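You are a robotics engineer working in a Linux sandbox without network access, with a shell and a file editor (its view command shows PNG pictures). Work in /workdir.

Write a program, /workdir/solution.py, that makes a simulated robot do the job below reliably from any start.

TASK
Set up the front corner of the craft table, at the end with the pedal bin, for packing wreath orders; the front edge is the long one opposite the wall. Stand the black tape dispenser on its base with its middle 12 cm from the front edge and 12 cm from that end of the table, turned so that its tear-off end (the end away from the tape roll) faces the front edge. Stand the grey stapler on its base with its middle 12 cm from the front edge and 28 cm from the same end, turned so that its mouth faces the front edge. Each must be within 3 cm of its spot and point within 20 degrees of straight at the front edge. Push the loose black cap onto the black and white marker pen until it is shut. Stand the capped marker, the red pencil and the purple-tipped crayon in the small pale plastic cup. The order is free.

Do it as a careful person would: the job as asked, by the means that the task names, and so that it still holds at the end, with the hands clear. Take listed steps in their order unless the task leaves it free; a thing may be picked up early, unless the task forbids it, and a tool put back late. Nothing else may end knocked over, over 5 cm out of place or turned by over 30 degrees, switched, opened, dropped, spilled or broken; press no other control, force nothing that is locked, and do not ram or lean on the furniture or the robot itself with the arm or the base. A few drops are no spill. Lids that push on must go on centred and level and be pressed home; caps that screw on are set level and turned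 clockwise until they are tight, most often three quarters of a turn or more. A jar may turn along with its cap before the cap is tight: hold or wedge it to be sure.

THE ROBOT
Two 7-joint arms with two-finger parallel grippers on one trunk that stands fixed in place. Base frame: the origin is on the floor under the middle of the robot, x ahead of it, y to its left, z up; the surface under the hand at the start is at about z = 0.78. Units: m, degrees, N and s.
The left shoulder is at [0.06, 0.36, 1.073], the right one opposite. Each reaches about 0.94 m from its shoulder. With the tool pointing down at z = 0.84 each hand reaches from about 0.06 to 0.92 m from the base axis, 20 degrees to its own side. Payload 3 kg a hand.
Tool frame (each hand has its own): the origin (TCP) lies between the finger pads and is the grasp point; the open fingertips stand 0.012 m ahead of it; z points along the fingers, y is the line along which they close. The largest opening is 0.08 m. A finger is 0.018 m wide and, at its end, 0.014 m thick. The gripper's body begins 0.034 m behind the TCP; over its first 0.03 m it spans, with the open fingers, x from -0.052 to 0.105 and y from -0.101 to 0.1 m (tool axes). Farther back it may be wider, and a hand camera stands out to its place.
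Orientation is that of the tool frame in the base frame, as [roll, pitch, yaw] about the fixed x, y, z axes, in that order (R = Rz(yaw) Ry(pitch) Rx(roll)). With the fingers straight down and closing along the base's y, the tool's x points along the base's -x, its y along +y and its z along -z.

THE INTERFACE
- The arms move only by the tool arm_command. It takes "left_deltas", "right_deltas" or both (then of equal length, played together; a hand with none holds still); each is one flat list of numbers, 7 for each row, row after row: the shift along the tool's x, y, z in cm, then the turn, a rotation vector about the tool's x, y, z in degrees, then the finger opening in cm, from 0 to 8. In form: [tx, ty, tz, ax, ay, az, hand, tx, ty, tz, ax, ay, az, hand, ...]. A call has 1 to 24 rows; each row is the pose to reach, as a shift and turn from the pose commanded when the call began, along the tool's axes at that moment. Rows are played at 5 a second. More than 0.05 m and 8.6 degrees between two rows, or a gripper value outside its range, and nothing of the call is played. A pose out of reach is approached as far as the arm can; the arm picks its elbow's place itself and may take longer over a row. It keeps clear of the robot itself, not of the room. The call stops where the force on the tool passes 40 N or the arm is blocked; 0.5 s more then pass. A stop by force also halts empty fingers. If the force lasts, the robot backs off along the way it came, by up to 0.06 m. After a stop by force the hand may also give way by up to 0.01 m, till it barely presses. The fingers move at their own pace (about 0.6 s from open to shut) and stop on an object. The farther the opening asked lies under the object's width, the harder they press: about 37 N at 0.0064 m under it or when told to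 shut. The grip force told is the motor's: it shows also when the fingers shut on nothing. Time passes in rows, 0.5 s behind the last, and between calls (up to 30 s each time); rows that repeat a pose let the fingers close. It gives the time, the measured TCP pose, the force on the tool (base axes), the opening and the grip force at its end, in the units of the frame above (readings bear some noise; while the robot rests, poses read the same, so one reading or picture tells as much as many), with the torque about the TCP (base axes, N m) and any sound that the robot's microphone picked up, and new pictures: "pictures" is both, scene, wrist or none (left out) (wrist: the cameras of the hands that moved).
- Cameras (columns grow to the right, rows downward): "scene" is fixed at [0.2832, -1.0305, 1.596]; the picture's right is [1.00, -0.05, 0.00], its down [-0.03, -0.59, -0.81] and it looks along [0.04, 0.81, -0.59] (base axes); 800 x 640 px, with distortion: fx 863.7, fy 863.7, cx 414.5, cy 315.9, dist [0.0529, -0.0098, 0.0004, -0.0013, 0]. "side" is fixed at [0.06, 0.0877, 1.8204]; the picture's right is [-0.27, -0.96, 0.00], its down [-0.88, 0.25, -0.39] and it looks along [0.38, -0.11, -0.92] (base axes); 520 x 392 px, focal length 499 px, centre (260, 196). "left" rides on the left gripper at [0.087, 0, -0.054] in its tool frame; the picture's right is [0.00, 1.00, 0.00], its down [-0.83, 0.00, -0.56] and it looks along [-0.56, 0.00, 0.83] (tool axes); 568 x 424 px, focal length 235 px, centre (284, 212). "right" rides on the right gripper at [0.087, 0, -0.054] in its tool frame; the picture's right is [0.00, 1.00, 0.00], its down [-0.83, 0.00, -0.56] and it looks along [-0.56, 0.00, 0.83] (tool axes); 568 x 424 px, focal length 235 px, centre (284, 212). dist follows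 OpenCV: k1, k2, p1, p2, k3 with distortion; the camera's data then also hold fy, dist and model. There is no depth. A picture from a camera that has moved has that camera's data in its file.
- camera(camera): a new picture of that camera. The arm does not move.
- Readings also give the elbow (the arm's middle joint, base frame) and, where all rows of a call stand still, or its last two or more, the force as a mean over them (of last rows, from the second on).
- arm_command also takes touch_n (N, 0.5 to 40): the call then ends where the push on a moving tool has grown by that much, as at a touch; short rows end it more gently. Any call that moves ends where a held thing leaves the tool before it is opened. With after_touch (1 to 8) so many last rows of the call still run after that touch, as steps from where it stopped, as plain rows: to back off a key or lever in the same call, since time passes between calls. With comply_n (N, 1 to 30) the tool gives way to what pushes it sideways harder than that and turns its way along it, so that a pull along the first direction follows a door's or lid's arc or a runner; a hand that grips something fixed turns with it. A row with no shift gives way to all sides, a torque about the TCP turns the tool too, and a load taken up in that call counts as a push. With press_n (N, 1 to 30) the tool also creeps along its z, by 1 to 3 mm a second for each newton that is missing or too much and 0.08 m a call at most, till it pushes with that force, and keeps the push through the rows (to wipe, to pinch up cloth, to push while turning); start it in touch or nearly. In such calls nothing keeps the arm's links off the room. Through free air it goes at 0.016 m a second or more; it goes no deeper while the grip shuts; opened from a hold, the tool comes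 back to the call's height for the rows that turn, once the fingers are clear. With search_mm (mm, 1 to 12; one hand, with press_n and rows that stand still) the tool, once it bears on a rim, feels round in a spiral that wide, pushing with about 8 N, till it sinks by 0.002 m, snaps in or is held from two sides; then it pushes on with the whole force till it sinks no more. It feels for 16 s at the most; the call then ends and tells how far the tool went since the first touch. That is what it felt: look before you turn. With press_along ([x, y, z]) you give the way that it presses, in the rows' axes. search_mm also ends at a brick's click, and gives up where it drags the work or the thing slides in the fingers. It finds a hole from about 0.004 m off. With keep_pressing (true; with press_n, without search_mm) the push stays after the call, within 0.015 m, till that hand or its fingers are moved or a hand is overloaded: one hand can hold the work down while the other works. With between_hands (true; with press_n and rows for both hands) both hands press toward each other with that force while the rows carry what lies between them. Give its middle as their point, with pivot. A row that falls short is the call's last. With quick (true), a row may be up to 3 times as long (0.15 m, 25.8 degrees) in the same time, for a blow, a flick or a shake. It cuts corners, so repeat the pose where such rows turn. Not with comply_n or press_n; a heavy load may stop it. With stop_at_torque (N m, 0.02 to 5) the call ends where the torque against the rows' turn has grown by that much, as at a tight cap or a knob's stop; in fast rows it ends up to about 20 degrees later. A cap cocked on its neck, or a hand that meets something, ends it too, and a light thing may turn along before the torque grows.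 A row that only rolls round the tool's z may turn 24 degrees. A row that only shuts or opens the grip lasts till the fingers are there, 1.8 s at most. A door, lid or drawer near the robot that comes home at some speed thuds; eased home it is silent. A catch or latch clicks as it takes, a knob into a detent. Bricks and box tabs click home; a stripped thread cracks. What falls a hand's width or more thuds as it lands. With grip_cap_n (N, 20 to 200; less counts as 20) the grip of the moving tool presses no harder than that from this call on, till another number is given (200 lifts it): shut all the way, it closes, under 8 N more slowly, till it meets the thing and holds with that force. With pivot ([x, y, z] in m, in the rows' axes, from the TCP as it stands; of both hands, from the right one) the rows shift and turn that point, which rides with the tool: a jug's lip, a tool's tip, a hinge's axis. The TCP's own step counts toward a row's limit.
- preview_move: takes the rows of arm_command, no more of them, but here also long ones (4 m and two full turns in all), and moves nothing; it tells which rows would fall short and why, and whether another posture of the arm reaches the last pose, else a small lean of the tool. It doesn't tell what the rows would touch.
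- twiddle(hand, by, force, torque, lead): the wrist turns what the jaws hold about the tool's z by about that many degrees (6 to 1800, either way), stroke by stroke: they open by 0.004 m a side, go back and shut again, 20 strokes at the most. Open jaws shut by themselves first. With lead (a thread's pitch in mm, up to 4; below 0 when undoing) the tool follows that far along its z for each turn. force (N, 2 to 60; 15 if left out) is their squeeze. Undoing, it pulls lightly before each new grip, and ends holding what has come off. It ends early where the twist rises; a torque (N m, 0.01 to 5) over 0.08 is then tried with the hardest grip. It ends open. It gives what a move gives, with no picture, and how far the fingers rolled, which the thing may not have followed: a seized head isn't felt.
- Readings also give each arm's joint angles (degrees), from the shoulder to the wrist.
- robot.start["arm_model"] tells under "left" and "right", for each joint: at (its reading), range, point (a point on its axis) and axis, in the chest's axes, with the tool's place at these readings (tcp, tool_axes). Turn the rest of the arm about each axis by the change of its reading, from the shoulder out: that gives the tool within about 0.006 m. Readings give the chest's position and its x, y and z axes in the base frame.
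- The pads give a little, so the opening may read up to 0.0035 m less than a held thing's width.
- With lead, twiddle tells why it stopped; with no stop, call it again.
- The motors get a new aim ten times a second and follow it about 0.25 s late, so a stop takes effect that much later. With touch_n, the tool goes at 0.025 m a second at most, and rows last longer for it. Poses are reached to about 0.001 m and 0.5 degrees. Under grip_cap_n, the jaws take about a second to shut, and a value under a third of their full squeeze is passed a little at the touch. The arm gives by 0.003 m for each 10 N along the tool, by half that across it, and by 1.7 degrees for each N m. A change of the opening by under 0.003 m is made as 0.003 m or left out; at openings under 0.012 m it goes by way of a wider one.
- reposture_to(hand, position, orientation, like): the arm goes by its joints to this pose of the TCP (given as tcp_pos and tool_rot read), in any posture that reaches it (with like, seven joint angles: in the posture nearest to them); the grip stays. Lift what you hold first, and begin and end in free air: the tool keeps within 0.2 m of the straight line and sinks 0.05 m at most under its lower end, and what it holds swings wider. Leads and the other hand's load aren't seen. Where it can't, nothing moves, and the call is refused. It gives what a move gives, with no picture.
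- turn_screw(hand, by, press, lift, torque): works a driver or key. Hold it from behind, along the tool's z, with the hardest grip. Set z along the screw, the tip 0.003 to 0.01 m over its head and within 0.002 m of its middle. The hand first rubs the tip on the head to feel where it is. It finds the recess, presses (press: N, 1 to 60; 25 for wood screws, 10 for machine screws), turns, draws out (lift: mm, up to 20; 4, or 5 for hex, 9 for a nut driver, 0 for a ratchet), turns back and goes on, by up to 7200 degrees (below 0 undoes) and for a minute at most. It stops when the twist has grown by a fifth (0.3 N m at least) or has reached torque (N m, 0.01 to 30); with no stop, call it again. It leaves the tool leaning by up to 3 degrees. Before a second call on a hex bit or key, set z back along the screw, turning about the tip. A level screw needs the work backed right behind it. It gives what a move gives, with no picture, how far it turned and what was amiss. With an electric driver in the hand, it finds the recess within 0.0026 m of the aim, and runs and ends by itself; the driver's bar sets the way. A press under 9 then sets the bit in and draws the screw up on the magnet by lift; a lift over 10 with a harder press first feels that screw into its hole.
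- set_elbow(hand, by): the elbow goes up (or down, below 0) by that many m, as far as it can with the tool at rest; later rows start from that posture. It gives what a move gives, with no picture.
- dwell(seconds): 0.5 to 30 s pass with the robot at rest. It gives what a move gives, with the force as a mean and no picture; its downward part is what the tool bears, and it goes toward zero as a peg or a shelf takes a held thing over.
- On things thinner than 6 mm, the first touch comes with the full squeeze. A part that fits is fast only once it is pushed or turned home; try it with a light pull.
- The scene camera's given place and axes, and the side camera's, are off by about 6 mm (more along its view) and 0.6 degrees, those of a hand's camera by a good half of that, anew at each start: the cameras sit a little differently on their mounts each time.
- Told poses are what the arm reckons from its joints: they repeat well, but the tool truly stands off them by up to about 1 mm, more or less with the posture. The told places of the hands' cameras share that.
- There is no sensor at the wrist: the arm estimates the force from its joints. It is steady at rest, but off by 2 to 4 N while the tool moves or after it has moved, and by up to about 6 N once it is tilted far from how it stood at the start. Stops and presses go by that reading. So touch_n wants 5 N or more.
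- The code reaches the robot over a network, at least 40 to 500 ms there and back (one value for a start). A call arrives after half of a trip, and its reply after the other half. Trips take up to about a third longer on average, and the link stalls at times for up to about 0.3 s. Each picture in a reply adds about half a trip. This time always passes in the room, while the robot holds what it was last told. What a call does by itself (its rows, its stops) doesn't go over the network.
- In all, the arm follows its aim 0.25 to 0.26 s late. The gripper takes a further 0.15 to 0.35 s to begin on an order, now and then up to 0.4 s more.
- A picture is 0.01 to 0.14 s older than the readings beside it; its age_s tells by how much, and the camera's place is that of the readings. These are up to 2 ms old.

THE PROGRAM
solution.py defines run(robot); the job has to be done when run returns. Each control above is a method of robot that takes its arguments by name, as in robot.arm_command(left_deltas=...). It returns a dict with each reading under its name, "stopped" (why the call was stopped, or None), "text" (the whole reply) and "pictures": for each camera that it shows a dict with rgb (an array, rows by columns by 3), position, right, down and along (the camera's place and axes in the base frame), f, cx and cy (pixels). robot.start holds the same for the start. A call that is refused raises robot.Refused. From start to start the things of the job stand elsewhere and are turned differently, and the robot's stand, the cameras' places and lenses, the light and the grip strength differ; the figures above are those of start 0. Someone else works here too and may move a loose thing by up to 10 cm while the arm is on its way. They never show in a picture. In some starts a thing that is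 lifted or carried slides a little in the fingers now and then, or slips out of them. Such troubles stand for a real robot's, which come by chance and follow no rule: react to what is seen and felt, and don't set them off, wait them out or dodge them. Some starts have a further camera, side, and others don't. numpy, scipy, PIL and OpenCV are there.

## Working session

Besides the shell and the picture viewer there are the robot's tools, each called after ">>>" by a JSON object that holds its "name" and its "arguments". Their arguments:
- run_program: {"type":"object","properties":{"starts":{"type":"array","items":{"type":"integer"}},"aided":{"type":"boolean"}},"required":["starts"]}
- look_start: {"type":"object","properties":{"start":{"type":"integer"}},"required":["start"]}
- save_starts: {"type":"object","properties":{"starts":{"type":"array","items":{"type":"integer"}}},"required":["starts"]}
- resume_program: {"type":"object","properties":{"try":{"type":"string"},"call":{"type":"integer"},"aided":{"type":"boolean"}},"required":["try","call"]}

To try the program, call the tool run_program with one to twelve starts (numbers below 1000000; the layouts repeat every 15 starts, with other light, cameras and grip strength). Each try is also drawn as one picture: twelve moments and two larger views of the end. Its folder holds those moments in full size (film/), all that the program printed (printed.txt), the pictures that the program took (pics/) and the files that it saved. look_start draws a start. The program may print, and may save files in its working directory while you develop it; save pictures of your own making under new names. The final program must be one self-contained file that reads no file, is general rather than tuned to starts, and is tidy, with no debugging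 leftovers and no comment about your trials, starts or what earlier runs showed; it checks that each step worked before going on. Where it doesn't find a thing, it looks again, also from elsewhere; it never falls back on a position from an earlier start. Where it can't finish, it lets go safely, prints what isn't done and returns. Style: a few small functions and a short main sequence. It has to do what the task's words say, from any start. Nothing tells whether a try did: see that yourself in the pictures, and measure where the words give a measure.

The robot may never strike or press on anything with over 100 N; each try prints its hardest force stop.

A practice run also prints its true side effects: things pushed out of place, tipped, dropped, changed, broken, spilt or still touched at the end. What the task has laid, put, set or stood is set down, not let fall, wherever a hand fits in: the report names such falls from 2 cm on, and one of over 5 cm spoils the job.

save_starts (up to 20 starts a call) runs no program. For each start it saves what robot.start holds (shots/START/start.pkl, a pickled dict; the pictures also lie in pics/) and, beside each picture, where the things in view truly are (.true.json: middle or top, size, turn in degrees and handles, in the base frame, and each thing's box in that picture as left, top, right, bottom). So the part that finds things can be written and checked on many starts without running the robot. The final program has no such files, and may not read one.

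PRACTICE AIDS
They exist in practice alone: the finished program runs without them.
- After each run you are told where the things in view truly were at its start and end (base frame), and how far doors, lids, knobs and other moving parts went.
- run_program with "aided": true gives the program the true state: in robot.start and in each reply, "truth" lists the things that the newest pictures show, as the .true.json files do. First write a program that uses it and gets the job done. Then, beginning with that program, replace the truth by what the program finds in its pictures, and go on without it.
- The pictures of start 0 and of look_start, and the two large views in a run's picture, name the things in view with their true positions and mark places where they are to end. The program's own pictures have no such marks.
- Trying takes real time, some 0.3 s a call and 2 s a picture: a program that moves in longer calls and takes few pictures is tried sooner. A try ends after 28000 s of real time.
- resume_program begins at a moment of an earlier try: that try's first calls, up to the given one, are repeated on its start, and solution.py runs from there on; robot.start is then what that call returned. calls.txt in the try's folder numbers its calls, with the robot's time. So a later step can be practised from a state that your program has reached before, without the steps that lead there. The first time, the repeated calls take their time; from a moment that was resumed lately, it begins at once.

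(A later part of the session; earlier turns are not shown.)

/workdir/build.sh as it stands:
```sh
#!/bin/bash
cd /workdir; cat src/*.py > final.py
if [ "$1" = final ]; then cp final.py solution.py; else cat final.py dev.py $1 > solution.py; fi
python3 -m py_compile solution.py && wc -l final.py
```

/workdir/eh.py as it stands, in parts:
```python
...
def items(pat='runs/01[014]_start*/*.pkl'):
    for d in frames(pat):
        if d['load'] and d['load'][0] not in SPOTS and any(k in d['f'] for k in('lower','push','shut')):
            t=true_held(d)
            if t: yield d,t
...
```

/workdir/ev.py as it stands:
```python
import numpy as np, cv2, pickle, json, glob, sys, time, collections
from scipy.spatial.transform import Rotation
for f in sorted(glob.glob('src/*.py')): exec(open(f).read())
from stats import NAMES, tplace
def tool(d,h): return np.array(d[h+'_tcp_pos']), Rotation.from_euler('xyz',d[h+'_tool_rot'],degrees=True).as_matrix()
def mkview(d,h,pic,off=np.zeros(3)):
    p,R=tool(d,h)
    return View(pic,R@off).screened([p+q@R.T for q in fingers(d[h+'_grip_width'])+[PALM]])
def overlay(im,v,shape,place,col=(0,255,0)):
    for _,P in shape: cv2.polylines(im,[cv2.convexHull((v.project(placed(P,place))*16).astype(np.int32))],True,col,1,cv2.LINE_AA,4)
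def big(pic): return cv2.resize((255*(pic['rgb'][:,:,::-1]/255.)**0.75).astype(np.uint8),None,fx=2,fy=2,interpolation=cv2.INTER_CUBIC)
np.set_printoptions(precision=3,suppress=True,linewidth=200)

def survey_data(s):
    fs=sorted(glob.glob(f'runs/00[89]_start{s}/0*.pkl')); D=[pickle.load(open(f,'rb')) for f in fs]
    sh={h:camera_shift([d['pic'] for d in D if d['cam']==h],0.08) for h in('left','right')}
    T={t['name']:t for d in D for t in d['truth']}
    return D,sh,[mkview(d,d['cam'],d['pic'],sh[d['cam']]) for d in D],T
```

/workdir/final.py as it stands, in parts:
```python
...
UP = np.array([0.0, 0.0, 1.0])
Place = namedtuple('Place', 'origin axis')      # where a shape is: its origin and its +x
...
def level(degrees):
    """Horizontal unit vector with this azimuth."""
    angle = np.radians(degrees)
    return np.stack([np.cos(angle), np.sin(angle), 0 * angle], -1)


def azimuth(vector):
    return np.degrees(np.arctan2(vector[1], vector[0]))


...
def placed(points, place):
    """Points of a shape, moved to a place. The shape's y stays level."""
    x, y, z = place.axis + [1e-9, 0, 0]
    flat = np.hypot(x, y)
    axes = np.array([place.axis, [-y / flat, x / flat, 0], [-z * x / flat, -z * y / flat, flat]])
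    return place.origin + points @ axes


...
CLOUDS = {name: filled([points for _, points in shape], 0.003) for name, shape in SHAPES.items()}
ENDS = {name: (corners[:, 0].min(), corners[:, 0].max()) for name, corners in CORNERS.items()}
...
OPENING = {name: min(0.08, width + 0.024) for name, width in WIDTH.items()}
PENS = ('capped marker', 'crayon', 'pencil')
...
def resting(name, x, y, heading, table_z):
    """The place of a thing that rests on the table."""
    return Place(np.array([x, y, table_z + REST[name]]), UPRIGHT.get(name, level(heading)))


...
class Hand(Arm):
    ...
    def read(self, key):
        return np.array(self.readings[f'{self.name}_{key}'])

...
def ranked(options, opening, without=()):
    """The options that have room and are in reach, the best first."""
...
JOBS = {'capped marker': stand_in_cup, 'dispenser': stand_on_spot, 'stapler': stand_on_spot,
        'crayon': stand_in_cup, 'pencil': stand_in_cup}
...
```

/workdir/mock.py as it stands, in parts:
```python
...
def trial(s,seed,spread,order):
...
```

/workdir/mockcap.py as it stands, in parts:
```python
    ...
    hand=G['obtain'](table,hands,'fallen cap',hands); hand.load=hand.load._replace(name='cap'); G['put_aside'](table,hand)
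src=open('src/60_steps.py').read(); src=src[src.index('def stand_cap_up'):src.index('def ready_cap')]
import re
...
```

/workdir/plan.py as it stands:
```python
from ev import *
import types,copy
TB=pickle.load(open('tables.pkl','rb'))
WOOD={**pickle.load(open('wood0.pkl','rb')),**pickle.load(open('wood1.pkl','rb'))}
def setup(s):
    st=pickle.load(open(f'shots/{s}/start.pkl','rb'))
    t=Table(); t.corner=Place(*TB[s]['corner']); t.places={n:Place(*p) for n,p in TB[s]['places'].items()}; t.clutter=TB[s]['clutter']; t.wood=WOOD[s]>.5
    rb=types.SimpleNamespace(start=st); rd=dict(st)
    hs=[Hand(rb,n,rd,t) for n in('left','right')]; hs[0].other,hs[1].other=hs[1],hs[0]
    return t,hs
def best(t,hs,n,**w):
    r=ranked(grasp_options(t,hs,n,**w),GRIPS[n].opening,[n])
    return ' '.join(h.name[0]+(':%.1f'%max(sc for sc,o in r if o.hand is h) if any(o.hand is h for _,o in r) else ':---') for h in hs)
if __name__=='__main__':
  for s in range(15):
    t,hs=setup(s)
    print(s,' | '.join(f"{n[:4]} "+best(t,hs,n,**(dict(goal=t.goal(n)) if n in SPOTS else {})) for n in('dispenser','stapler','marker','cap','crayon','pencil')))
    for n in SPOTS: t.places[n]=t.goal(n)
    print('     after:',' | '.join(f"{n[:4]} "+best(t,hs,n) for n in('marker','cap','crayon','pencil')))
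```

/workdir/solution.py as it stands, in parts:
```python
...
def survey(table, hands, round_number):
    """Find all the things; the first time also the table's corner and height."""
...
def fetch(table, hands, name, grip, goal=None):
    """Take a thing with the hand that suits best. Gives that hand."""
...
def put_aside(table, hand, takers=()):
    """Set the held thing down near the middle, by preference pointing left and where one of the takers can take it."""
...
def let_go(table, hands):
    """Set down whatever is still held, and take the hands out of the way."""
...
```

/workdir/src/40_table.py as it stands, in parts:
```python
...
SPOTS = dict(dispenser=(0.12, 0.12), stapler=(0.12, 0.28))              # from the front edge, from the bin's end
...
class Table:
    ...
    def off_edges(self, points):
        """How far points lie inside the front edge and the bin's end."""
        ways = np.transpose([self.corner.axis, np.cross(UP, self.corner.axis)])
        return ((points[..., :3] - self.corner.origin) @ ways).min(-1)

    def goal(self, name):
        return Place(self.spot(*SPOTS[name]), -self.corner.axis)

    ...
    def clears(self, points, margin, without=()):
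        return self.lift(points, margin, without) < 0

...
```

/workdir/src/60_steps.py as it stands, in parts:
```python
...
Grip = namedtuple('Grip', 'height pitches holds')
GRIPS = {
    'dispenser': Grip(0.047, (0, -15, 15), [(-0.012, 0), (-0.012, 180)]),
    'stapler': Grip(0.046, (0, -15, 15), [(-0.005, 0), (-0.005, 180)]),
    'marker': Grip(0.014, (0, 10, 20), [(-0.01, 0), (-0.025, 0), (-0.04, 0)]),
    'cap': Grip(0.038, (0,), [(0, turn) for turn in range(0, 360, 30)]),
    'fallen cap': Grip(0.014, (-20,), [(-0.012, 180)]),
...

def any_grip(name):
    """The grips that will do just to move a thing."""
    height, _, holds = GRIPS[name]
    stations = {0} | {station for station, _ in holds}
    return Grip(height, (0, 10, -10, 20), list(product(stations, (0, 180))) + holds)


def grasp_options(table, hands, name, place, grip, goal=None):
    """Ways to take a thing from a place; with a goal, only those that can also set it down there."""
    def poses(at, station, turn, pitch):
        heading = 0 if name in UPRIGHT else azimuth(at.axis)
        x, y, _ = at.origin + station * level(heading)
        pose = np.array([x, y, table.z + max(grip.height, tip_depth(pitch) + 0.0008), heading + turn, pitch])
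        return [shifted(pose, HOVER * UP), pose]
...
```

View /workdir/v/a.png

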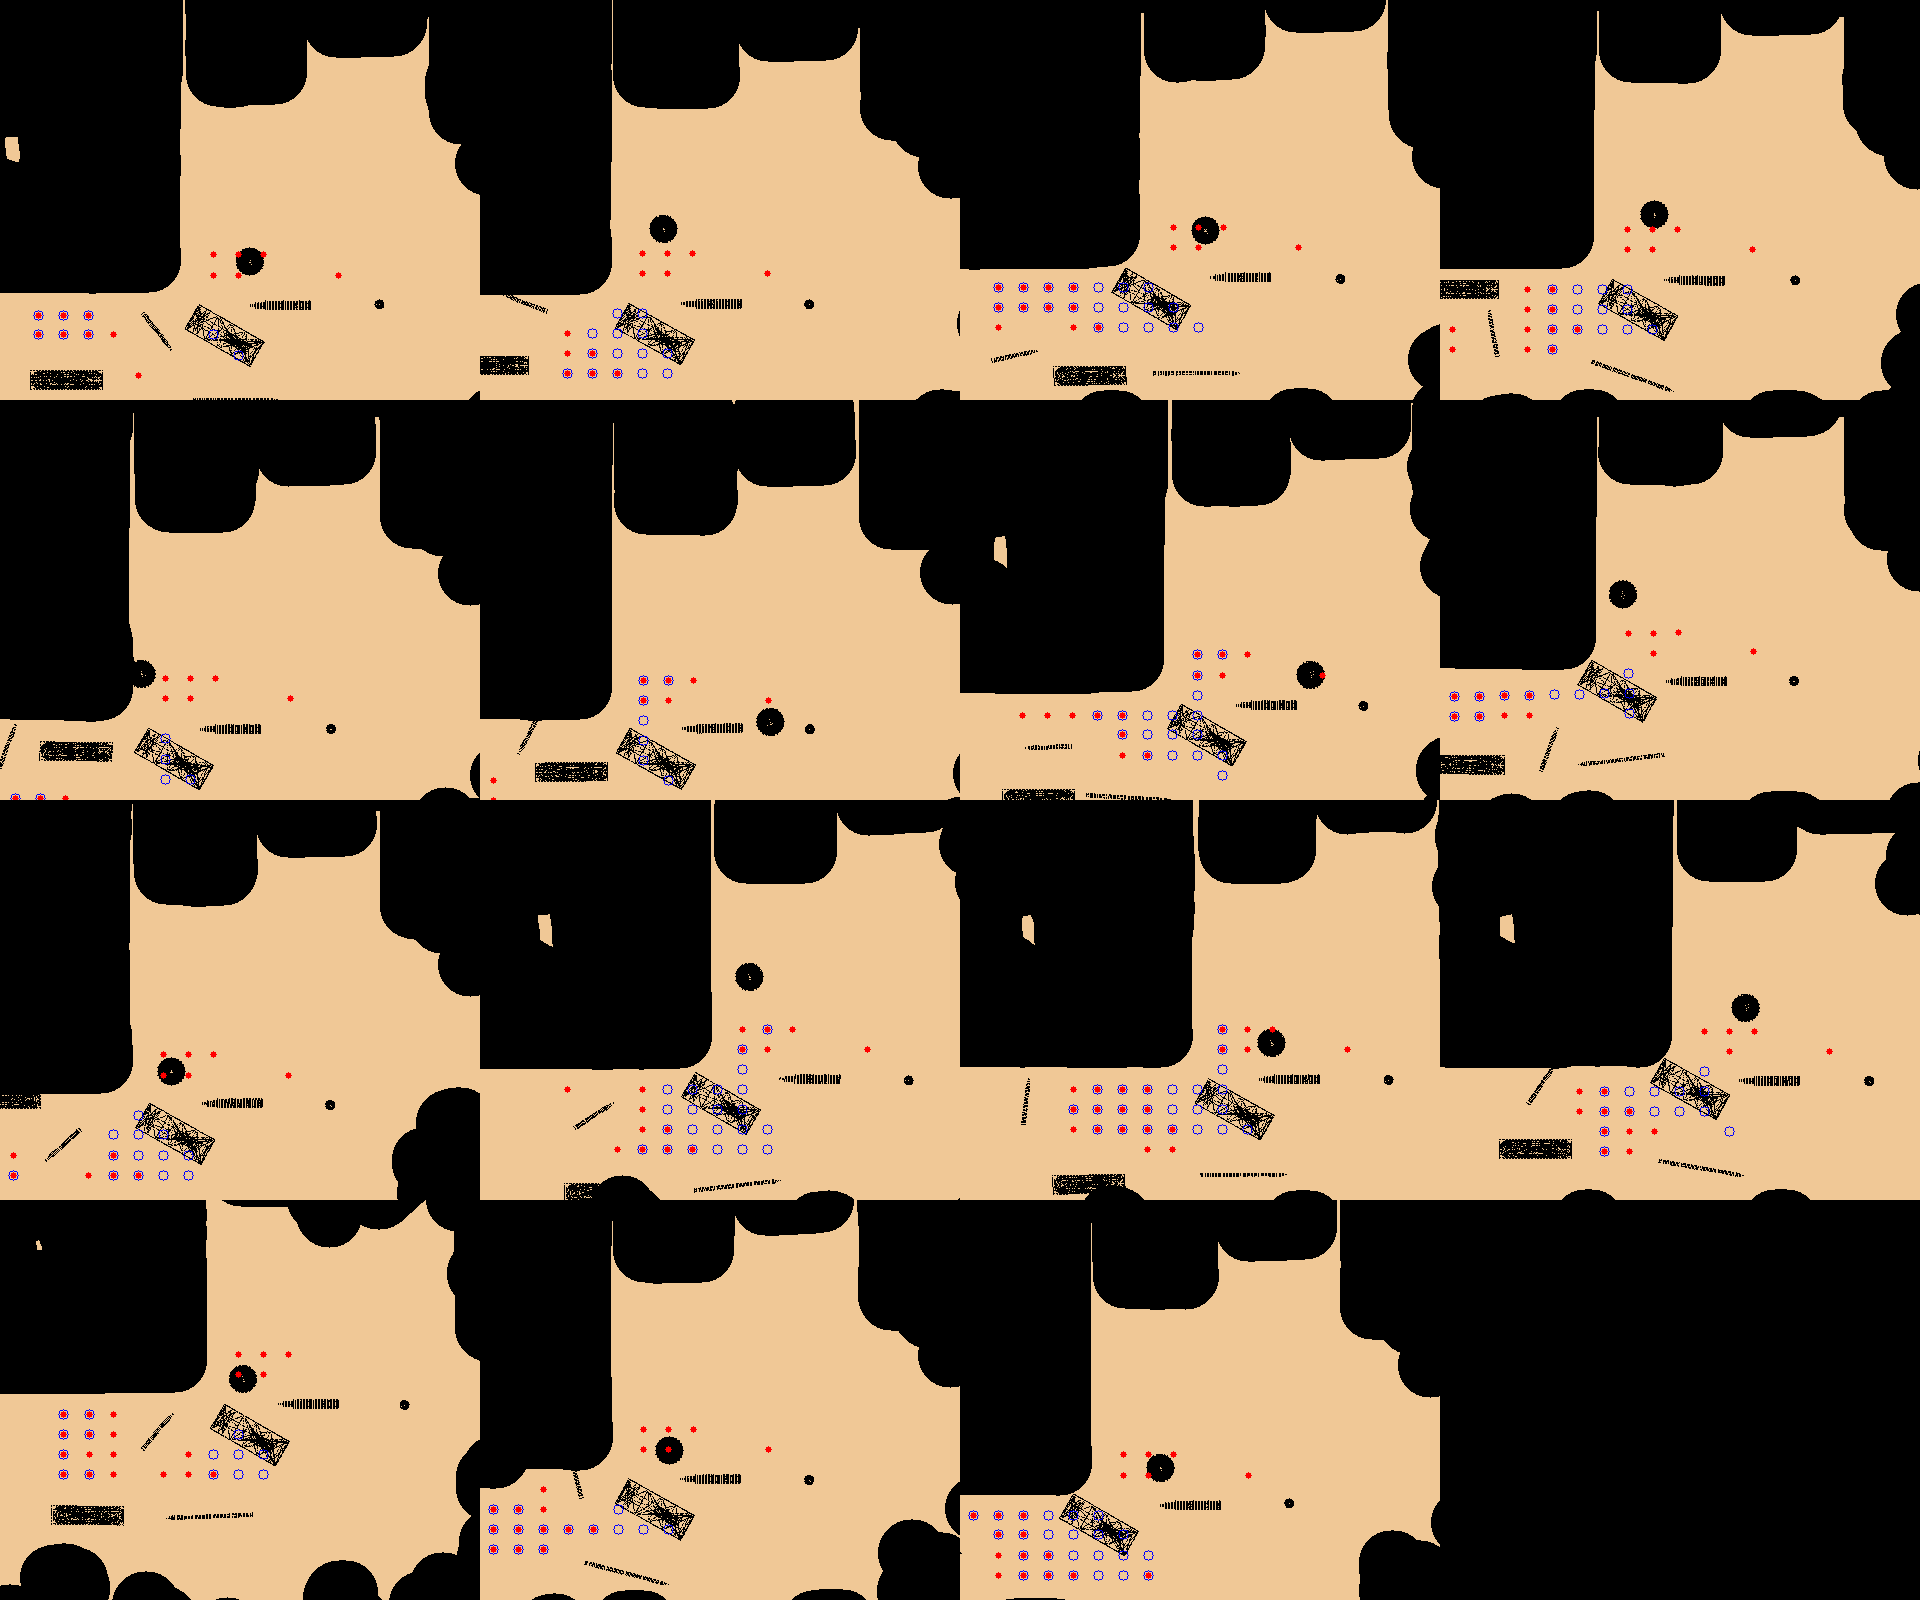

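```bash
cd /workdir; export OMP_NUM_THREADS=1; ./build.sh final; awk 'length>120{print FILENAME": "FNR}' solution.py; python3 unused.py; diff solution_v1.py solution.py; time (python3 mock.py 0 7 0 0 > m1.txt 2>&1 & python3 mock.py 8 14 0 0 > m2.txt 2>&1; wait); cat m1.txt m2.txt
```

```text
1452 final.py
unused ['run']
unused local turned a
unused local extruded half_width
unused local arc x
unused local arc z
unused local arc radius
unused local fingers opening
unused local fingers profile
unused local fingers side
unused local match place
unused local outline across
unused local search plans
unused local template_votes cell
unused local template_votes place
unused local find_corner glow
unused local find_corner wood
unused local carve known
unused local steps_along at
unused local over_rim cut
unused local over_rim sign
unused local showing name
unused local pens_in_cup self
unused local solids without
unused local things_at tree
unused local view tcp
unused local rate without
unused local rate points
unused local ways_to turns
unused local ways_to line
unused local ways_to aside
unused local look_at target
unused local look_at tilt
unused local look_at far
unused local put_aside cost
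unused local obtain options
unused local cup_options hand
unused local cup_options aside
unused local cup_options beside
unused local cup_options cost
unused local fetch_pen held
unused local open_jobs table
unused local run readings
403,405c403,405
<     best = np.zeros(3)
<     for step, gap in ((0.0015, 2.5), (0.0005, 1.5), (0.0001, 1)):
<         shifts = best + step * np.array(list(product(range(-8, 9), repeat=3)))
---
>     best, grid = np.zeros(3), np.array(list(product(range(-10, 11), range(-10, 11), range(-14, 15)))) * [1, 1, 2]
>     for step, gap in ((0.001, 2.5), (0.0003, 1.5), (0.00006, 1)):
>         shifts = best + step * grid @ CAMERA_AXES       # a camera is off most along its view
608c608
<         self.clutter = np.zeros((len(XS), len(YS)), np.float32)
---
>         self.clutter, self.wood = np.zeros((2, len(XS), len(YS)), np.float32)
654c654
<         """Places in the table's front part, off the corner that is being set up, with room for a thing."""
---
>         """Places on the bare wood of the table's front, off the corner being set up, with room for a thing."""
658,659c658,659
<         free = self.clears(np.array([placed(CLOUDS[name][::5], place) for place in places]), 0.03, [name])
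<         return list(compress(places, free))
---
>         clouds = np.array([placed(CLOUDS[name][::5], place) for place in places])
>         return list(compress(places, self.clears(clouds, 0.03, [name]) & self.wood[cells(clouds)].all(1)))
747a748,750
>         wood = np.max([view.plan_view(view.maps['wood'] & view.clear, XS, YS, self.z) for view in views], 0)
>         wood = np.uint8(blurred(np.float32(wood > 0.5), 4) > 0.5)
>         self.wood = grown(1 - grown(wood, 22), 32) == 0     # gaps that things make are closed; the mat stays out
1051,1053c1054,1055
<     """The table's height, by light touches with the fingertips' edges on two bare spots before the mat."""
<     spots = [place.origin for place in table.free_places('cup', [0]) if table.off_edges(place.origin) < 0.24]
<     heights, poses = [], [np.array([*spot + 0.05 * UP, 180, 15]) for spot in spots]
---
>     """The table's height, by light touches with the fingertips' edges on two bare spots."""
>     heights, poses = [], [np.array([*spot + 0.05 * UP, 180, 15]) for spot, _ in table.free_places('cup', [0])]
1106,1110c1108,1112
< def grasp_options(table, hands, name, grip, goal=None):
<     """Ways to take a thing; with a goal, only those that can also set it down there."""
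<     def poses(place, station, turn, pitch):
<         heading = 0 if name in UPRIGHT else azimuth(place.axis)
<         x, y, _ = place.origin + station * level(heading)
---
> def grasp_options(table, hands, name, place, grip, goal=None):
>     """Ways to take a thing from a place; with a goal, only those that can also set it down there."""
>     def poses(at, station, turn, pitch):
>         heading = 0 if name in UPRIGHT else azimuth(at.axis)
>         x, y, _ = at.origin + station * level(heading)
1117c1119
<         options.append(Option(cost, hand, poses(table.places[name], *hold, pitch), later))
---
>         options.append(Option(cost, hand, poses(place, *hold, pitch), later))
1120a1123,1127
> def can_take(table, hands, name, place):
>     """Whether one of the hands could take a thing for its job from a place."""
>     return bool(ranked(grasp_options(table, hands, name, place, GRIPS[name]), OPENING[name], [name]))
> 
> 
1123,1124c1130,1132
<     option = home_in(table, name, lambda: grasp_options(table, hands, name, grip, goal), OPENING[name], [name])
<     hand, (hover, pose) = option.hand, option.poses
---
>     def options():
>         return grasp_options(table, hands, name, table.places[name], grip, goal)
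>     _, hand, (hover, pose), *_ = home_in(table, name, options, OPENING[name], [name])
1160,1165c1168,1176
< def put_aside(table, hand):
<     """Set the held thing down where both hands reach it, by preference pointing left."""
<     middle = np.array([0.5, 0.15 * hand.side if hand.other.load else 0])
<     places = table.free_places(hand.load.name, (90, 270, 0, 180))
<     costs = [15 * np.linalg.norm(place.origin[:2] - middle) - place.axis[1] for place in places]
<     set_down(table, hand, list(zip(costs, places)))
---
> def put_aside(table, hand, takers=()):
>     """Set the held thing down near the middle, by preference pointing left and where one of the takers can take it."""
>     name, middle = hand.load.name, np.array([0.5, 0.15 * hand.side if hand.other.load else 0])
> 
>     def cost(place):
>         awkward = takers and not can_take(table, takers, name, place)
>         return 15 * np.linalg.norm(place.origin[:2] - middle) - place.axis[1] + (20 if awkward else 0)
>     places = table.free_places(name, (0,) if name in UPRIGHT else (90, 270, 0, 180))
>     set_down(table, hand, [(cost(place), place) for place in places])
1168c1179
< def move_away(table, hands, names):
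---
> def move_away(table, hands, names, takers=()):
1173c1184
<                 return put_aside(table, fetch(table, hands, name, any_grip(name)))
---
>                 return put_aside(table, fetch(table, hands, name, any_grip(name)), takers)
1185c1196
<     options = grasp_options(table, hands, name, any_grip(name))
---
>     options = grasp_options(table, hands, name, table.places[name], any_grip(name))
1187c1198
<     move_away(table, hands, culprits)
---
>     move_away(table, hands, culprits, takers)
1215,1217c1226,1227
<     options = grasp_options(table, [pusher], 'cap', GRIPS['cap']) if 'cap' in table.places else []
<     if not ranked(options, OPENING['cap'], ['cap']):
<         put_aside(table, obtain(table, hands, 'cap', hands))
---
>     if 'cap' not in table.places or not can_take(table, [pusher], 'cap', table.places['cap']):
>         put_aside(table, obtain(table, hands, 'cap', hands), [pusher])
1372c1382
< ROUNDS, TRIES = 16, 6       # surveys in all, and tries at one job
---
> ROUNDS, TRIES = 24, 6       # surveys in all, and tries at one job
0  OK mark 0.08 cap 0.16 capp 0.09 disp 0.03 stap 0.03 cray 0.09 penc 0.1  []
1  OK mark 0.05 cap 0.16 capp 0.09 disp 0.03 stap 0.03 cray 0.09 penc 0.1  []
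2  OK mark 0.08 cap 0.16 capp 0.09 disp 0.03 stap 0.03 cray 0.09 penc 0.1  []
3  OK mark 0.08 cap 0.16 capp 0.09 disp 0.03 stap 0.03 cray 0.09 penc 0.1  []
4  OK mark 0.05 cap 0.16 capp 0.09 disp 0.03 stap 0.03 cray 0.09 penc 0.1  []
5  OK mark 0.06 cap 0.16 capp 0.09 disp 0.03 stap 0.03 cray 0.09 penc 0.09  []
6  OK mark 0.05 cap 0.16 capp 0.11 disp 0.03 stap 0.03 cray 0.09 penc 0.09  []
7  OK mark 0.09 cap 0.19 capp 0.09 disp 0.03 stap 0.03 cray 0.09 penc 0.09  []
8  OK mark 0.09 cap 0.16 capp 0.09 disp 0.04 stap 0.03 cray 0.09 penc 0.1  []
9  OK mark 0.05 cap 0.16 capp 0.09 disp 0.03 stap 0.03 cray 0.09 penc 0.1  []
10  OK mark 0.08 cap 0.16 capp 0.09 disp 0.03 stap 0.03 cray 0.09 penc 0.1  []
11  OK mark 0.07 cap 0.16 capp 0.09 disp 0.03 stap 0.03 cray 0.09 penc 0.1  []
12  OK mark 0.09 cap 0.16 capp 0.09 disp 0.03 stap 0.03 cray 0.09 penc 0.09 ['marker'] []
13  OK mark 0.09 cap 0.19 capp 0.09 disp 0.04 stap 0.03 cray 0.09 penc 0.09  []
14  OK mark 0.05 cap 0.16 capp 0.09 disp 0.03 stap 0.03 cray 0.09 penc 0.09  []
real	0m35.656s
user	1m8.576s
sys	0m0.431s
```

```bash
cd /workdir; export OMP_NUM_THREADS=1; cp -r src src_ctx9a; cp solution.py solution_v2.py
(python3 mock.py 0 14 1 0.1 > m1.txt 2>&1 & python3 mock.py 0 14 2 0.1 > m2.txt 2>&1; wait); cut -c1-220 m1.txt m2.txt; (python3 mockcap.py 0 7 1 2 > m1.txt 2>&1 & python3 mockcap.py 8 14 1 2 > m2.txt 2>&1; wait); cut -c1-200 m1.txt m2.txt
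```

```text
0 marker crayon  OK mark 0.08 cap 0.19 capp 0.09 disp 0.03 stap 0.03 cray 0.09 penc 0.1  []
1 stapler cap  OK mark 0.05 cap 0.16 capp 0.09 disp 0.03 stap 0.03 cray 0.09 penc 0.1  []
2 cup stapler  OK mark 0.09 cap 0.19 capp 0.09 disp 0.03 stap 0.03 cray 0.09 penc 0.1  []
3 cup pencil  OK mark 0.07 cap 0.16 capp 0.09 disp 0.03 stap 0.03 cray 0.09 penc 0.1  []
4 marker crayon  OK mark 0.08 cap 0.19 capp 0.09 disp 0.03 stap 0.03 cray 0.09 penc 0.1  []
5 stapler crayon  OK mark 0.06 cap 0.16 capp 0.09 disp 0.06 stap 0.03 cray 0.09 penc 0.09  []
6 cap pencil  OK mark 0.05 cap 0.16 capp 0.11 disp 0.03 stap 0.03 cray 0.09 penc 0.1  []
7 dispenser crayon  OK mark 0.05 cap 0.16 capp 0.09 disp 0.03 stap 0.03 cray 0.09 penc 0.09  []
8 dispenser marker  OK mark 0.05 cap 0.16 capp 0.09 disp 0.07 stap 0.03 cray 0.09 penc 0.1 ['dispenser'] []
9 cap pencil  OK mark 0.05 cap 0.16 capp 0.09 disp 0.03 stap 0.03 cray 0.09 penc 0.1  []
10 pencil cap  OK mark 0.08 cap 0.16 capp 0.09 disp 0.03 stap 0.03 cray 0.09 penc 0.1  []
11 cup stapler  OK mark 0.08 cap 0.16 capp 0.09 disp 0.03 stap 0.03 cray 0.09 penc 0.1  []
12 stapler dispenser  OK disp 0.08 mark 0.06 cap 0.16 capp 0.09 stap 0.03 cray 0.09 penc 0.09 ['dispenser', 'marker'] ['capped marker: no hand has room and reach for it @shut_marker/obtain']
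13 stapler dispenser  OK mark 0.09 cap 0.16 capp 0.09 disp 0.03 stap 0.03 cray 0.09 penc 0.09  []
14 dispenser marker  OK mark 0.05 cap 0.16 capp 0.09 disp 0.03 stap 0.03 cray 0.09 penc 0.09  []
0 crayon dispenser  OK mark 0.06 cap 0.16 capp 0.09 disp 0.03 stap 0.03 cray 0.09 penc 0.1  []
1 cap stapler  OK mark 0.05 cap 0.16 capp 0.09 disp 0.03 stap 0.03 cray 0.09 penc 0.1  []
2 cup stapler  OK mark 0.09 cap 0.19 capp 0.09 disp 0.03 stap 0.03 cray 0.09 penc 0.1  []
3 stapler marker  FAIL disp 0.03 stap 0.03 cray 0.09 penc 0.1  ['capped marker: what is in the way cannot be moved @shut_marker/obtain']
4 crayon pencil  OK mark 0.05 cap 0.16 capp 0.09 disp 0.03 stap 0.03 cray 0.09 penc 0.1  []
5 pencil cap  OK mark 0.06 cap 0.16 capp 0.09 disp 0.03 stap 0.03 cray 0.09 penc 0.09 ['pencil'] []
6 pencil cap  OK mark 0.05 cap 0.16 capp 0.11 disp 0.03 stap 0.03 cray 0.09 penc 0.09  []
7 stapler dispenser  OK mark 0.05 cap 0.16 capp 0.09 disp 0.03 stap 0.03 cray 0.09 penc 0.09  []
8 marker cap  OK mark 0.06 cap 0.16 capp 0.09 disp 0.04 stap 0.03 cray 0.09 penc 0.1  []
9 crayon stapler  OK mark 0.05 cap 0.16 capp 0.09 disp 0.03 stap 0.03 cray 0.09 penc 0.1  []
10 stapler marker  FAIL disp 0.03 stap 0.03 cray 0.09 penc 0.1  ['capped marker: what is in the way cannot be moved @shut_marker/obtain']
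11 pencil dispenser  OK mark 0.05 cap 0.16 capp 0.09 disp 0.03 stap 0.03 cray 0.09 penc 0.1  []
12 dispenser crayon  OK mark 0.06 cap 0.16 capp 0.09 disp 0.03 stap 0.03 cray 0.09 penc 0.09 ['marker'] []
13 crayon stapler  OK mark 0.09 cap 0.19 capp 0.09 disp 0.04 stap 0.03 cray 0.09 penc 0.09  []
14 cap dispenser  OK mark 0.05 cap 0.16 capp 0.09 disp 0.03 stap 0.03 cray 0.09 penc 0.09  []
0 [ 0.35 -0.04] 69 OK ['cap'] [] 1
0 [ 0.48 -0.32] 68 OK ['cap'] [] 1
1 [0.32 0.07] -30 OK ['cap'] [] 1
1 [ 0.32 -0.17] 143 OK ['cap'] [] 1
2 [ 0.52 -0.17] 27 OK ['cap'] [] 1
2 [ 0.46 -0.28] -3 OK ['cap'] [] 1
3 [ 0.41 -0.26] -67 OK ['cap'] [] 1
3 [0.55 0.25] -122 OK ['cap'] [] 1
4 [0.5 0.2] -104 FAIL  ['stand_cap_up/obtain/move_away'] 2
4 [ 0.52 -0.01] -42 OK ['cap'] [] 1
5 [ 0.39 -0.07] -1 OK ['cap'] [] 1
5 [0.3  0.16] -177 OK ['fallen cap', 'cap'] [] 5
6 [ 0.59 -0.33] -27 FAIL  ['stand_cap_up/obtain/move_away'] 2
6 [ 0.37 -0.27] -165 OK ['cap'] [] 1
7 [0.62 0.24] 44 OK ['fallen cap', 'cap'] [] 5
7 [0.41 0.2 ] 84 OK ['pencil', 'fallen cap', 'cap'] ['stand_cap_up/obtain/fetch'] 8
8 [0.57 0.24] -159 OK ['cap'] [] 1
8 [0.43 0.28] 121 OK ['fallen cap', 'cap'] [] 5
9 [ 0.55 -0.33] 120 OK ['cap'] [] 1
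9 [ 0.36 -0.34] -167 OK ['cap'] [] 1
10 [ 0.4 -0.3] -98 OK ['cap'] [] 1
10 [ 0.62 -0.39] -67 FAIL  ['stand_cap_up/obtain/move_away'] 2
11 [ 0.49 -0.12] -173 OK ['dispenser', 'fallen cap', 'cap'] ['stand_cap_up/obtain/fetch'] 7
11 [ 0.6  -0.07] 173 OK ['fallen cap', 'cap'] [] 5
12 [ 0.71 -0.35] 170 OK ['fallen cap', 'cap'] [] 5
12 [ 0.53 -0.01] -10 OK ['cap'] [] 1
13 [ 0.41 -0.01] -138 OK ['fallen cap', 'cap'] [] 5
13 [ 0.54 -0.22] -165 OK ['fallen cap', 'cap'] [] 5
14 [ 0.33 -0.08] 44 OK ['cap'] [] 1
14 [0.34 0.04] -52 OK ['cap'] [] 1
```

```bash
cd /workdir; export OMP_NUM_THREADS=1; cat > t7.py <<'E'
from mock import *
for s in (3,10):
    t,hs=trial(s,2,.1,list(JOBS))
    m=t.places['marker']; c=t.places['cup']
    print(m.origin.round(3),round(azimuth(m.axis)),c.origin.round(3),KDTree(placed(CLOUDS['marker'],m)).query(placed(CLOUDS['cup'],c))[0].min().round(3))
    for wo in (['marker'],['marker','cup']+list(PENS)):
        print(wo,len(ranked(grasp_options(t,hs,'marker',m,any_grip('marker')),OPENING['marker'],wo)))
    t.clutter=t.clutter*0
    print('no clutter',len(ranked(grasp_options(t,hs,'marker',m,any_grip('marker')),OPENING['marker'],['marker'])))
E
python3 t7.py
```

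```text
3 stapler marker  FAIL disp 0.03 stap 0.03 cray 0.09 penc 0.1  ['capped marker: what is in the way cannot be moved @shut_marker/obtain']
[ 0.586 -0.066  0.789] 70 [0.67 0.07 0.78] 0.078
['marker'] 0
['marker', 'cup', 'capped marker', 'crayon', 'pencil'] 0
no clutter 84
10 stapler marker  FAIL disp 0.03 stap 0.03 cray 0.09 penc 0.1  ['capped marker: what is in the way cannot be moved @shut_marker/obtain']
[ 0.628 -0.196  0.789] 63 [ 0.613 -0.124  0.78 ] 0.017
['marker'] 0
['marker', 'cup', 'capped marker', 'crayon', 'pencil'] 0
no clutter 16
```

```bash
cd /workdir; export OMP_NUM_THREADS=1; cat > t8.py <<'E'
from plan import *
name=sys.argv[1]
def wide(name,pitches,extra):
    height,_,holds=GRIPS[name]
    st={0}|{s for s,_ in holds}|extra
    return Grip(height,pitches,list(product(st,(0,180)))+holds)
E_=ENDS[name][1]
alts={'now':any_grip(name),'st':wide(name,(0,10,-10,20),{-.75*E_,.4*E_,.75*E_} if name!='marker' else {-.05,.02,.04}),'p':wide(name,(0,10,-10,20,-20,40),set()),'both':wide(name,(0,10,-10,20,-20,40),{-.75*E_,.4*E_,.75*E_} if name!='marker' else {-.05,.02,.04})}
C=Counter(); rng=np.random.default_rng(0)
for s in range(15):
    t,hs=setup(s)
    for n in SPOTS: t.places[n]=t.goal(n)
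    if name=='fallen cap': c=t.places.pop('cap'); t.places[name]=resting(name,*c.origin[:2],0,.78)
    p=t.places[name]
    for k in range(14):
        q=Place(p.origin+level(rng.uniform(0,360))*rng.uniform(.03,.1 if name!='fallen cap' else .2),Rotation.from_rotvec(UP*rng.normal(0,.4 if name!='fallen cap' else 3)).apply(p.axis))
        if not(t.clears(placed(CLOUDS[name],q),.008,[name]) and t.off_edges(placed(CLOUDS[name],q)).min()>0): continue
        C['n']+=1
        mov=[n for n in t.places if n!='cup']
        for a,g in alts.items():
            if ranked(grasp_options(t,hs,name,q,g),OPENING[name],mov):
                if a=='now': break
            else: C[a]+=1
print(name,C)
E
time (python3 t8.py marker & python3 t8.py 'fallen cap'; wait)
```

```text
fallen cap Counter({'n': 96, 'now': 20, 'st': 15, 'p': 14, 'both': 9})
marker Counter({'n': 117, 'now': 16, 'p': 8, 'st': 6, 'both': 4})
real	0m15.662s
user	0m27.216s
sys	0m0.172s
```

```bash
cd /workdir; export OMP_NUM_THREADS=1; cat > t8.py <<'E'
from plan import *
def wide(name,pitches,ways):
    height,_,holds=GRIPS[name]
    st={way*s for s,_ in holds for way in ways}
    return Grip(height,pitches,list(product(st,(0,180)))+holds)
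for name in sys.argv[1:]:
  alts={'now':any_grip(name),'a':wide(name,(0,10,-10,20,-20,35),(0,1,-.5)),'b':wide(name,(0,10,-10,20,-25,40),(0,1,-.5)),'c':wide(name,(0,10,-10,25,-25,45),(0,1,-.5)),'d':wide(name,(0,10,-10,20,-20,40,-40),(0,1,-.5)),'e':wide(name,(0,10,-10,20,-20,40),(0,1.2,1,-.5))}
  C=Counter(); rng=np.random.default_rng(0)
  for s in range(15):
    t,hs=setup(s)
    for n in SPOTS: t.places[n]=t.goal(n)
    if name=='fallen cap': c=t.places.pop('cap'); t.places[name]=resting(name,*c.origin[:2],0,.78)
    p=t.places[name]
    for k in range(20):
        q=Place(p.origin+level(rng.uniform(0,360))*rng.uniform(.03,.1 if name!='fallen cap' else .2),Rotation.from_rotvec(UP*rng.normal(0,.4 if name!='fallen cap' else 3)).apply(p.axis))
        if not(t.clears(placed(CLOUDS[name],q),.008,[name]) and t.off_edges(placed(CLOUDS[name],q)).min()>0): continue
        C['n']+=1
        mov=[n for n in t.places if n!='cup']
        for a,g in alts.items():
            if ranked(grasp_options(t,hs,name,q,g),OPENING[name],mov):
                if a=='now': break
            else: C[a]+=1
  print(name,sorted(C.items()),flush=True)
E
time (python3 t8.py marker pencil cap & python3 t8.py 'fallen cap' crayon; wait)
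```

```text
fallen cap [('a', 20), ('b', 18), ('c', 17), ('d', 18), ('e', 18), ('n', 132), ('now', 25)]
marker [('a', 7), ('b', 6), ('c', 6), ('d', 6), ('e', 6), ('n', 171), ('now', 18)]
pencil [('n', 135)]
crayon [('a', 1), ('n', 286), ('now', 1)]
cap [('n', 219)]
real	1m3.301s
user	1m44.002s
sys	0m0.182s
```

```bash
cd /workdir; export OMP_NUM_THREADS=1; cat > t9.py <<'E'
from plan import *
t,hs=setup(12)
r=ranked(grasp_options(t,hs,'marker',t.places['marker'],any_grip('marker')),OPENING['marker'],['marker'])
print(t.places['marker'].origin.round(3),[(o.hand.name,o.poses[1].round(3).tolist()) for o in r[:2]])
E
python3 t9.py; python3 - <<'E'
p='src/60_steps.py'; s=open(p).read()
old=s[s.index("def any_grip"):s.index("def grasp_options")]
new='''def any_grip(name):
    """The grips that will do just to move a thing. The light things may be taken at a steep slant."""
    height, pitches, holds = GRIPS[name]
    stations = sorted({share * station for station, _ in holds for share in (0, 1, -0.5)}, key=abs)
    pitches = pitches if name in SPOTS else (0, 10, -10, 20, -25, 40)
    return Grip(height, pitches, list(product(stations, (0, 180))) + holds)


'''
open(p,'w').write(s.replace(old,new))
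E
python3 t9.py; (python3 mock.py 0 14 1 0.1 > m1.txt 2>&1 & python3 mock.py 0 14 2 0.1 > m2.txt 2>&1; wait); grep -c OK m1.txt m2.txt; grep -h "\['" m1.txt m2.txt | cut -c1-220;  (python3 mock.py 0 14 3 0.1 > m1.txt 2>&1 & python3 mock.py 0 14 0 0 > m2.txt 2>&1; wait); grep -c OK m1.txt m2.txt; grep -h "\['" m1.txt m2.txt | cut -c1-220
```

```text
[ 0.691 -0.118  0.789] [('right', [0.691, -0.118, 0.795, 270.0, 10.0]), ('right', [0.691, -0.118, 0.796, 270.0, 20.0])]
[ 0.691 -0.118  0.789] [('right', [0.691, -0.118, 0.795, 270.0, 10.0]), ('right', [0.691, -0.113, 0.795, 270.0, 10.0])]
m1.txt:15
m2.txt:14
8 dispenser marker  OK mark 0.05 cap 0.16 capp 0.09 disp 0.07 stap 0.03 cray 0.09 penc 0.1 ['dispenser'] []
12 stapler dispenser  OK disp 0.08 mark 0.06 cap 0.16 capp 0.09 stap 0.03 cray 0.09 penc 0.09 ['dispenser', 'marker'] ['capped marker: no hand has room and reach for it @shut_marker/obtain']
3 stapler marker  OK mark 0.08 cap 0.19 capp 0.09 disp 0.03 stap 0.03 cray 0.09 penc 0.1 ['marker'] []
5 pencil cap  OK mark 0.06 cap 0.16 capp 0.09 disp 0.03 stap 0.03 cray 0.09 penc 0.09 ['pencil'] []
10 stapler marker  FAIL disp 0.03 stap 0.03 cray 0.09 penc 0.1  ['capped marker: what is in the way cannot be moved @shut_marker/obtain']
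12 dispenser crayon  OK mark 0.06 cap 0.16 capp 0.09 disp 0.03 stap 0.03 cray 0.09 penc 0.09 ['marker'] []
m1.txt:15
m2.txt:15
2 crayon marker  OK disp 0.03 mark 0.05 cap 0.16 capp 0.09 stap 0.03 cray 0.09 penc 0.1 ['dispenser', 'marker'] ['capped marker: no hand has room and reach for it @shut_marker/obtain']
5 stapler marker  OK mark 0.08 cap 0.19 capp 0.09 disp 0.03 stap 0.03 cray 0.09 penc 0.09 ['marker'] []
8 pencil crayon  OK mark 0.09 cap 0.16 capp 0.09 disp 0.04 penc 0.09 stap 0.03 cray 0.09 ['pencil'] []
12 dispenser pencil  OK mark 0.09 cap 0.16 capp 0.09 disp 0.03 stap 0.03 cray 0.09 penc 0.09 ['marker'] []
14 cup cap  OK mark 0.08 cap 0.16 capp 0.09 disp 0.03 stap 0.03 cray 0.09 penc 0.09 ['marker'] []
12  OK mark 0.09 cap 0.16 capp 0.09 disp 0.03 stap 0.03 cray 0.09 penc 0.09 ['marker'] []
```

```bash
cd /workdir; cat dev_short.py; echo ----; cat dev.py | head -70; cat > dev_steep.py <<'E'

def work(table, hands, troubles):
    survey(table, hands, 0)
    for k, (name, pitch, station) in enumerate((('marker', 40, 0.02), ('marker', -25, -0.04), ('crayon', 40, 0), ('pencil', -25, 0.026))):
        try:
            hand = fetch(table, hands, name, Grip(GRIPS[name].height, (pitch,), [(station, 0), (station, 180)]))
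            put_aside(table, hand)
            print('STEEP ok', name, pitch, table.places[name].origin.round(3))
        except troubles as trouble:
            print('STEEP failed', name, pitch, trouble)
            let_go(table, hands)
E
./build.sh dev_steep.py
```

```text
ROUNDS = 6
----


# ======== dev logging (not part of the final program)
import pickle, time, traceback, os
TN = {'tape dispenser': 'dispenser', 'stapler': 'stapler', 'marker pen': 'marker', 'marker pen cap': 'cap', 'pencil': 'pencil', 'crayon': 'crayon', 'glue stick cup': 'cup'}
DEV = dict(n=0, calls=0, truth={}, table=None, hands=[], depth=0)
LOG = open('log.txt', 'w')
np.set_printoptions(precision=3, suppress=True, linewidth=200)
def log(*a):
    print(f"[{DEV['calls']}]", '  ' * DEV['depth'], *a, file=LOG, flush=True)
class Spy:
    def __init__(s, r): s.r = r; s.start = r.start; s.Refused = r.Refused; s.last = r.start
    def __getattr__(s, k):
        def call(**kw):
            DEV['calls'] += 1
            try: out = getattr(s.r, k)(**kw)
            except s.Refused as e:
                DEV['calls'] -= 1; log('REFUSED', k, e, {a: np.round(b, 2).tolist() for a, b in kw.items() if a in ('position', 'orientation')}); raise
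            if k == 'preview_move':
                if 'every row' not in out['text']: log('PREVIEW', out['text'][:160].replace('\n', ' '))
            elif k == 'camera':
                h = kw['camera']; DEV['n'] += 1
                tag = [f.name for f in traceback.extract_stack() if f.name in STEPS][-1:]
                d = {a: b for a, b in s.last.items() if a not in ('pictures', 'arm_model', 'text')}
                hand = [x for x in DEV['hands'] if x.name == h][0]
                d.update(pic=out['pictures'][h], cam=h, truth=out.get('truth'), shift=hand.camera_shift, load=hand.load and (hand.load.name, tuple(hand.load.place), hand.load.points),
                         places={a: tuple(b) for a, b in hand.table.places.items()}, z=hand.table.z, call=DEV['calls'])
                pickle.dump(d, open(f"{DEV['n']:03d}_{tag[0]}.pkl", 'wb'))
                for t in out.get('truth') or []:
                    n = TN.get(t['name'])
                    if n:
                        old = DEV['truth'].get(n)
                        if old is None or np.linalg.norm(np.array(old['centre']) - t['centre']) > 0.003: log('  truth', n, t['centre'], t['yaw'], t['tilt'], 'pic', DEV['n'])
                        DEV['truth'][n] = t
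            else:
                s.last = out
                if k != 'arm_command' and any(h.load and h.name == kw.get('hand') for h in DEV['hands']): log(k, kw.get('hand'), 'WITH LOAD')
                if out.get('heard'): log('HEARD', out['heard'])
                if out['stopped'] and 'as much as was asked' not in out['stopped']: log('STOP', out['stopped'][:200])
            return out
        return call
STEPS = 'survey overview feel_table look_from_side look_into_cup fetch set_down put_aside stand_on_spot shut_marker lower_into_cup stand_in_cup let_go push_cap_on stand_cap_up'.split()
def traced(f):
    def g(*a, **kw):
        log('>', f.__name__, *[x if isinstance(x, str) else x.name for x in a if isinstance(x, (str, Hand))]); DEV['depth'] += 1
        try: return f(*a, **kw)
        except Setback as e:
            if not hasattr(e, 'seen'): e.seen = 1; log('SETBACK', e)
            raise
        finally: DEV['depth'] -= 1
    g.__name__ = f.__name__
    return g
for _n in STEPS:
    if _n in globals(): globals()[_n] = traced(globals()[_n])
JOBS = {k: globals()[f.__name__] for k, f in JOBS.items()}
def after(cls, name, say):
    f = getattr(cls, name) if cls else globals()[name]
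    def g(*a, **kw):
        out = f(*a, **kw); say(out, *a); return out
    if cls: setattr(cls, name, g)
    else: globals()[name] = g
def _err(t, name):
    tr = DEV['truth'].get(name.split()[-1]); p = t.places.get(name)
    if not tr or not p: return p and (p.origin, p.axis)
    c = p.origin + (0.03 * UP if name == 'cup' else 0)
    return 'err mm', ((c - tr['centre']) * 1000).round(1).tolist(), 'az', round(azimuth(p.axis)), 'tilt', round(np.degrees(np.arccos(abs(p.axis[2])))), 'true', tr['yaw'], tr['tilt']
after(Table, 'find', lambda ok, t, name, views: len(views) == 1 and log('find', name, ok, round(views[0].match(SHAPES[name], t.places[name]), 2), *_err(t, name)))
after(Table, 'find_in_cup', lambda ok, t, name, views: log('in cup', name, ok, ok and [round(v.match(over_rim(name, t.places['cup'], t.places[name]), t.places[name]), 2) for v in views], *(_err(t, name) or [])))
after(Table, 'take_stock', lambda _, t, views: log('stock', round(t.z, 4), t.corner.origin, {n: p.origin[:2].round(3).tolist() for n, p in t.places.items()}))
after(Hand, '__init__', lambda _, h, *a: DEV['hands'].append(h))
1453 final.py
```

>>> {"name": "run_program", "arguments": {"starts": [84,85], "aided": true}}

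```text
start 84: the program ran to its end; ended at 201 s after 83 calls; force stops 0; side effects: none; picture: runs/047_start84/film.png
truly, at the start (base frame, m): marker pen middle [0.541, -0.16, 0.789], turned 0.0 degrees; glue stick cup middle [0.747, -0.042, 0.81], turned 21.0 degrees; pencil middle [0.327, -0.015, 0.784], turned -84.0 degrees; crayon middle [0.468, 0.269, 0.784], turned -57.0 degrees; tape dispenser middle [0.492, 0.017, 0.816], turned -120.0 degrees; craft table right corner top [0.43, -0.26, 0.78], turned -90.0 degrees; stapler middle [0.313, 0.257, 0.796], turned -90.0 degrees; marker pen cap middle [0.54, -0.36, 0.802], turned -90.0 degrees; stapler arm middle [0.313, 0.256, 0.821], turned to -0.0 degrees (shut 0.0, open 9.0); bead jar lid middle [0.815, -0.305, 0.859], turned -90.0 degrees; small bowl middle [0.71, -0.23, 0.801], turned -90.0 degrees; sponge middle [0.73, -0.39, 0.796]; bead jar middle [0.815, -0.305, 0.821], turned -90.0 degrees
truly, at the end (base frame, m): marker pen middle [0.596, -0.177, 0.789], turned 1.0 degrees; glue stick cup middle [0.747, -0.042, 0.81], turned 21.0 degrees; pencil middle [0.355, -0.076, 0.784], turned -83.0 degrees; crayon middle [0.48, 0.174, 0.784], turned 90.0 degrees; tape dispenser middle [0.492, 0.017, 0.816], turned -120.0 degrees; craft table right corner top [0.43, -0.26, 0.78], turned -90.0 degrees; stapler middle [0.313, 0.257, 0.796], turned -90.0 degrees; marker pen cap middle [0.54, -0.36, 0.802], turned -90.0 degrees; stapler arm middle [0.313, 0.256, 0.821], turned to -0.0 degrees (shut 0.0, open 9.0)
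truly, parts that move: stapler arm turns from 0 (shut) to 9 (open) degrees: -0 at the start, -0 to -0 on the way, -0 at the end
STEEP ok marker 40 [ 0.595 -0.178  0.789]
STEEP failed marker -25 no hand has room and reach for it
STEEP ok crayon 40 [0.48  0.173 0.784]
STEEP failed pencil -25 the fingers missed the pencil
Not done: the capped marker is not in its place.
Not done: the dispenser is not in its place.
Not done: the stapler is not in its place.
Not done: the crayon is not in its place.
Not done: the pencil is not in its place.
cpu 43 calls 83 MB 422

start 85: the program ran to its end; ended at 150 s after 64 calls; force stops 0; side effects: none; picture: runs/047_start85/film.png
truly, at the start (base frame, m): marker pen middle [0.541, -0.16, 0.789], turned 0.0 degrees; glue stick cup middle [0.614, -0.125, 0.81], turned 6.0 degrees; pencil middle [0.35, -0.07, 0.784], turned -90.0 degrees; crayon middle [0.498, 0.365, 0.784], turned -7.0 degrees; tape dispenser middle [0.48, -0.05, 0.816], turned -120.0 degrees; craft table right corner top [0.43, -0.26, 0.78], turned -90.0 degrees; stapler middle [0.332, 0.241, 0.796], turned -90.0 degrees; marker pen cap middle [0.54, -0.36, 0.802], turned -90.0 degrees; small bowl middle [0.71, -0.23, 0.801], turned -90.0 degrees; plywood plaque middle [0.85, -0.07, 0.783], turned -86.0 degrees
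truly, at the end (base frame, m): marker pen middle [0.541, -0.16, 0.789], turned 0.0 degrees; glue stick cup middle [0.617, -0.198, 0.81], turned 3.0 degrees; pencil middle [0.35, -0.07, 0.784], turned -90.0 degrees; crayon middle [0.44, 0.07, 0.784], turned 90.0 degrees; tape dispenser middle [0.48, -0.05, 0.816], turned -120.0 degrees; craft table right corner top [0.43, -0.26, 0.78], turned -90.0 degrees; stapler middle [0.332, 0.241, 0.796], turned -90.0 degrees; marker pen cap middle [0.54, -0.36, 0.802], turned -90.0 degrees; stapler arm middle [0.332, 0.24, 0.821], turned to -0.0 degrees (shut 0.0, open 9.0)
truly, parts that move: stapler arm turns from 0 (shut) to 9 (open) degrees: -0 at the start, -0 to -0 on the way, -0 at the end
STEEP failed marker 40 no hand has room and reach for it
STEEP failed marker -25 the fingers missed the marker
STEEP ok crayon 40 [0.44  0.07  0.784]
STEEP failed pencil -25 no hand has room and reach for it
Not done: the capped marker is not in its place.
Not done: the dispenser is not in its place.
Not done: the stapler is not in its place.
Not done: the crayon is not in its place.
Not done: the pencil is not in its place.
cpu 42 calls 64 MB 424
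```

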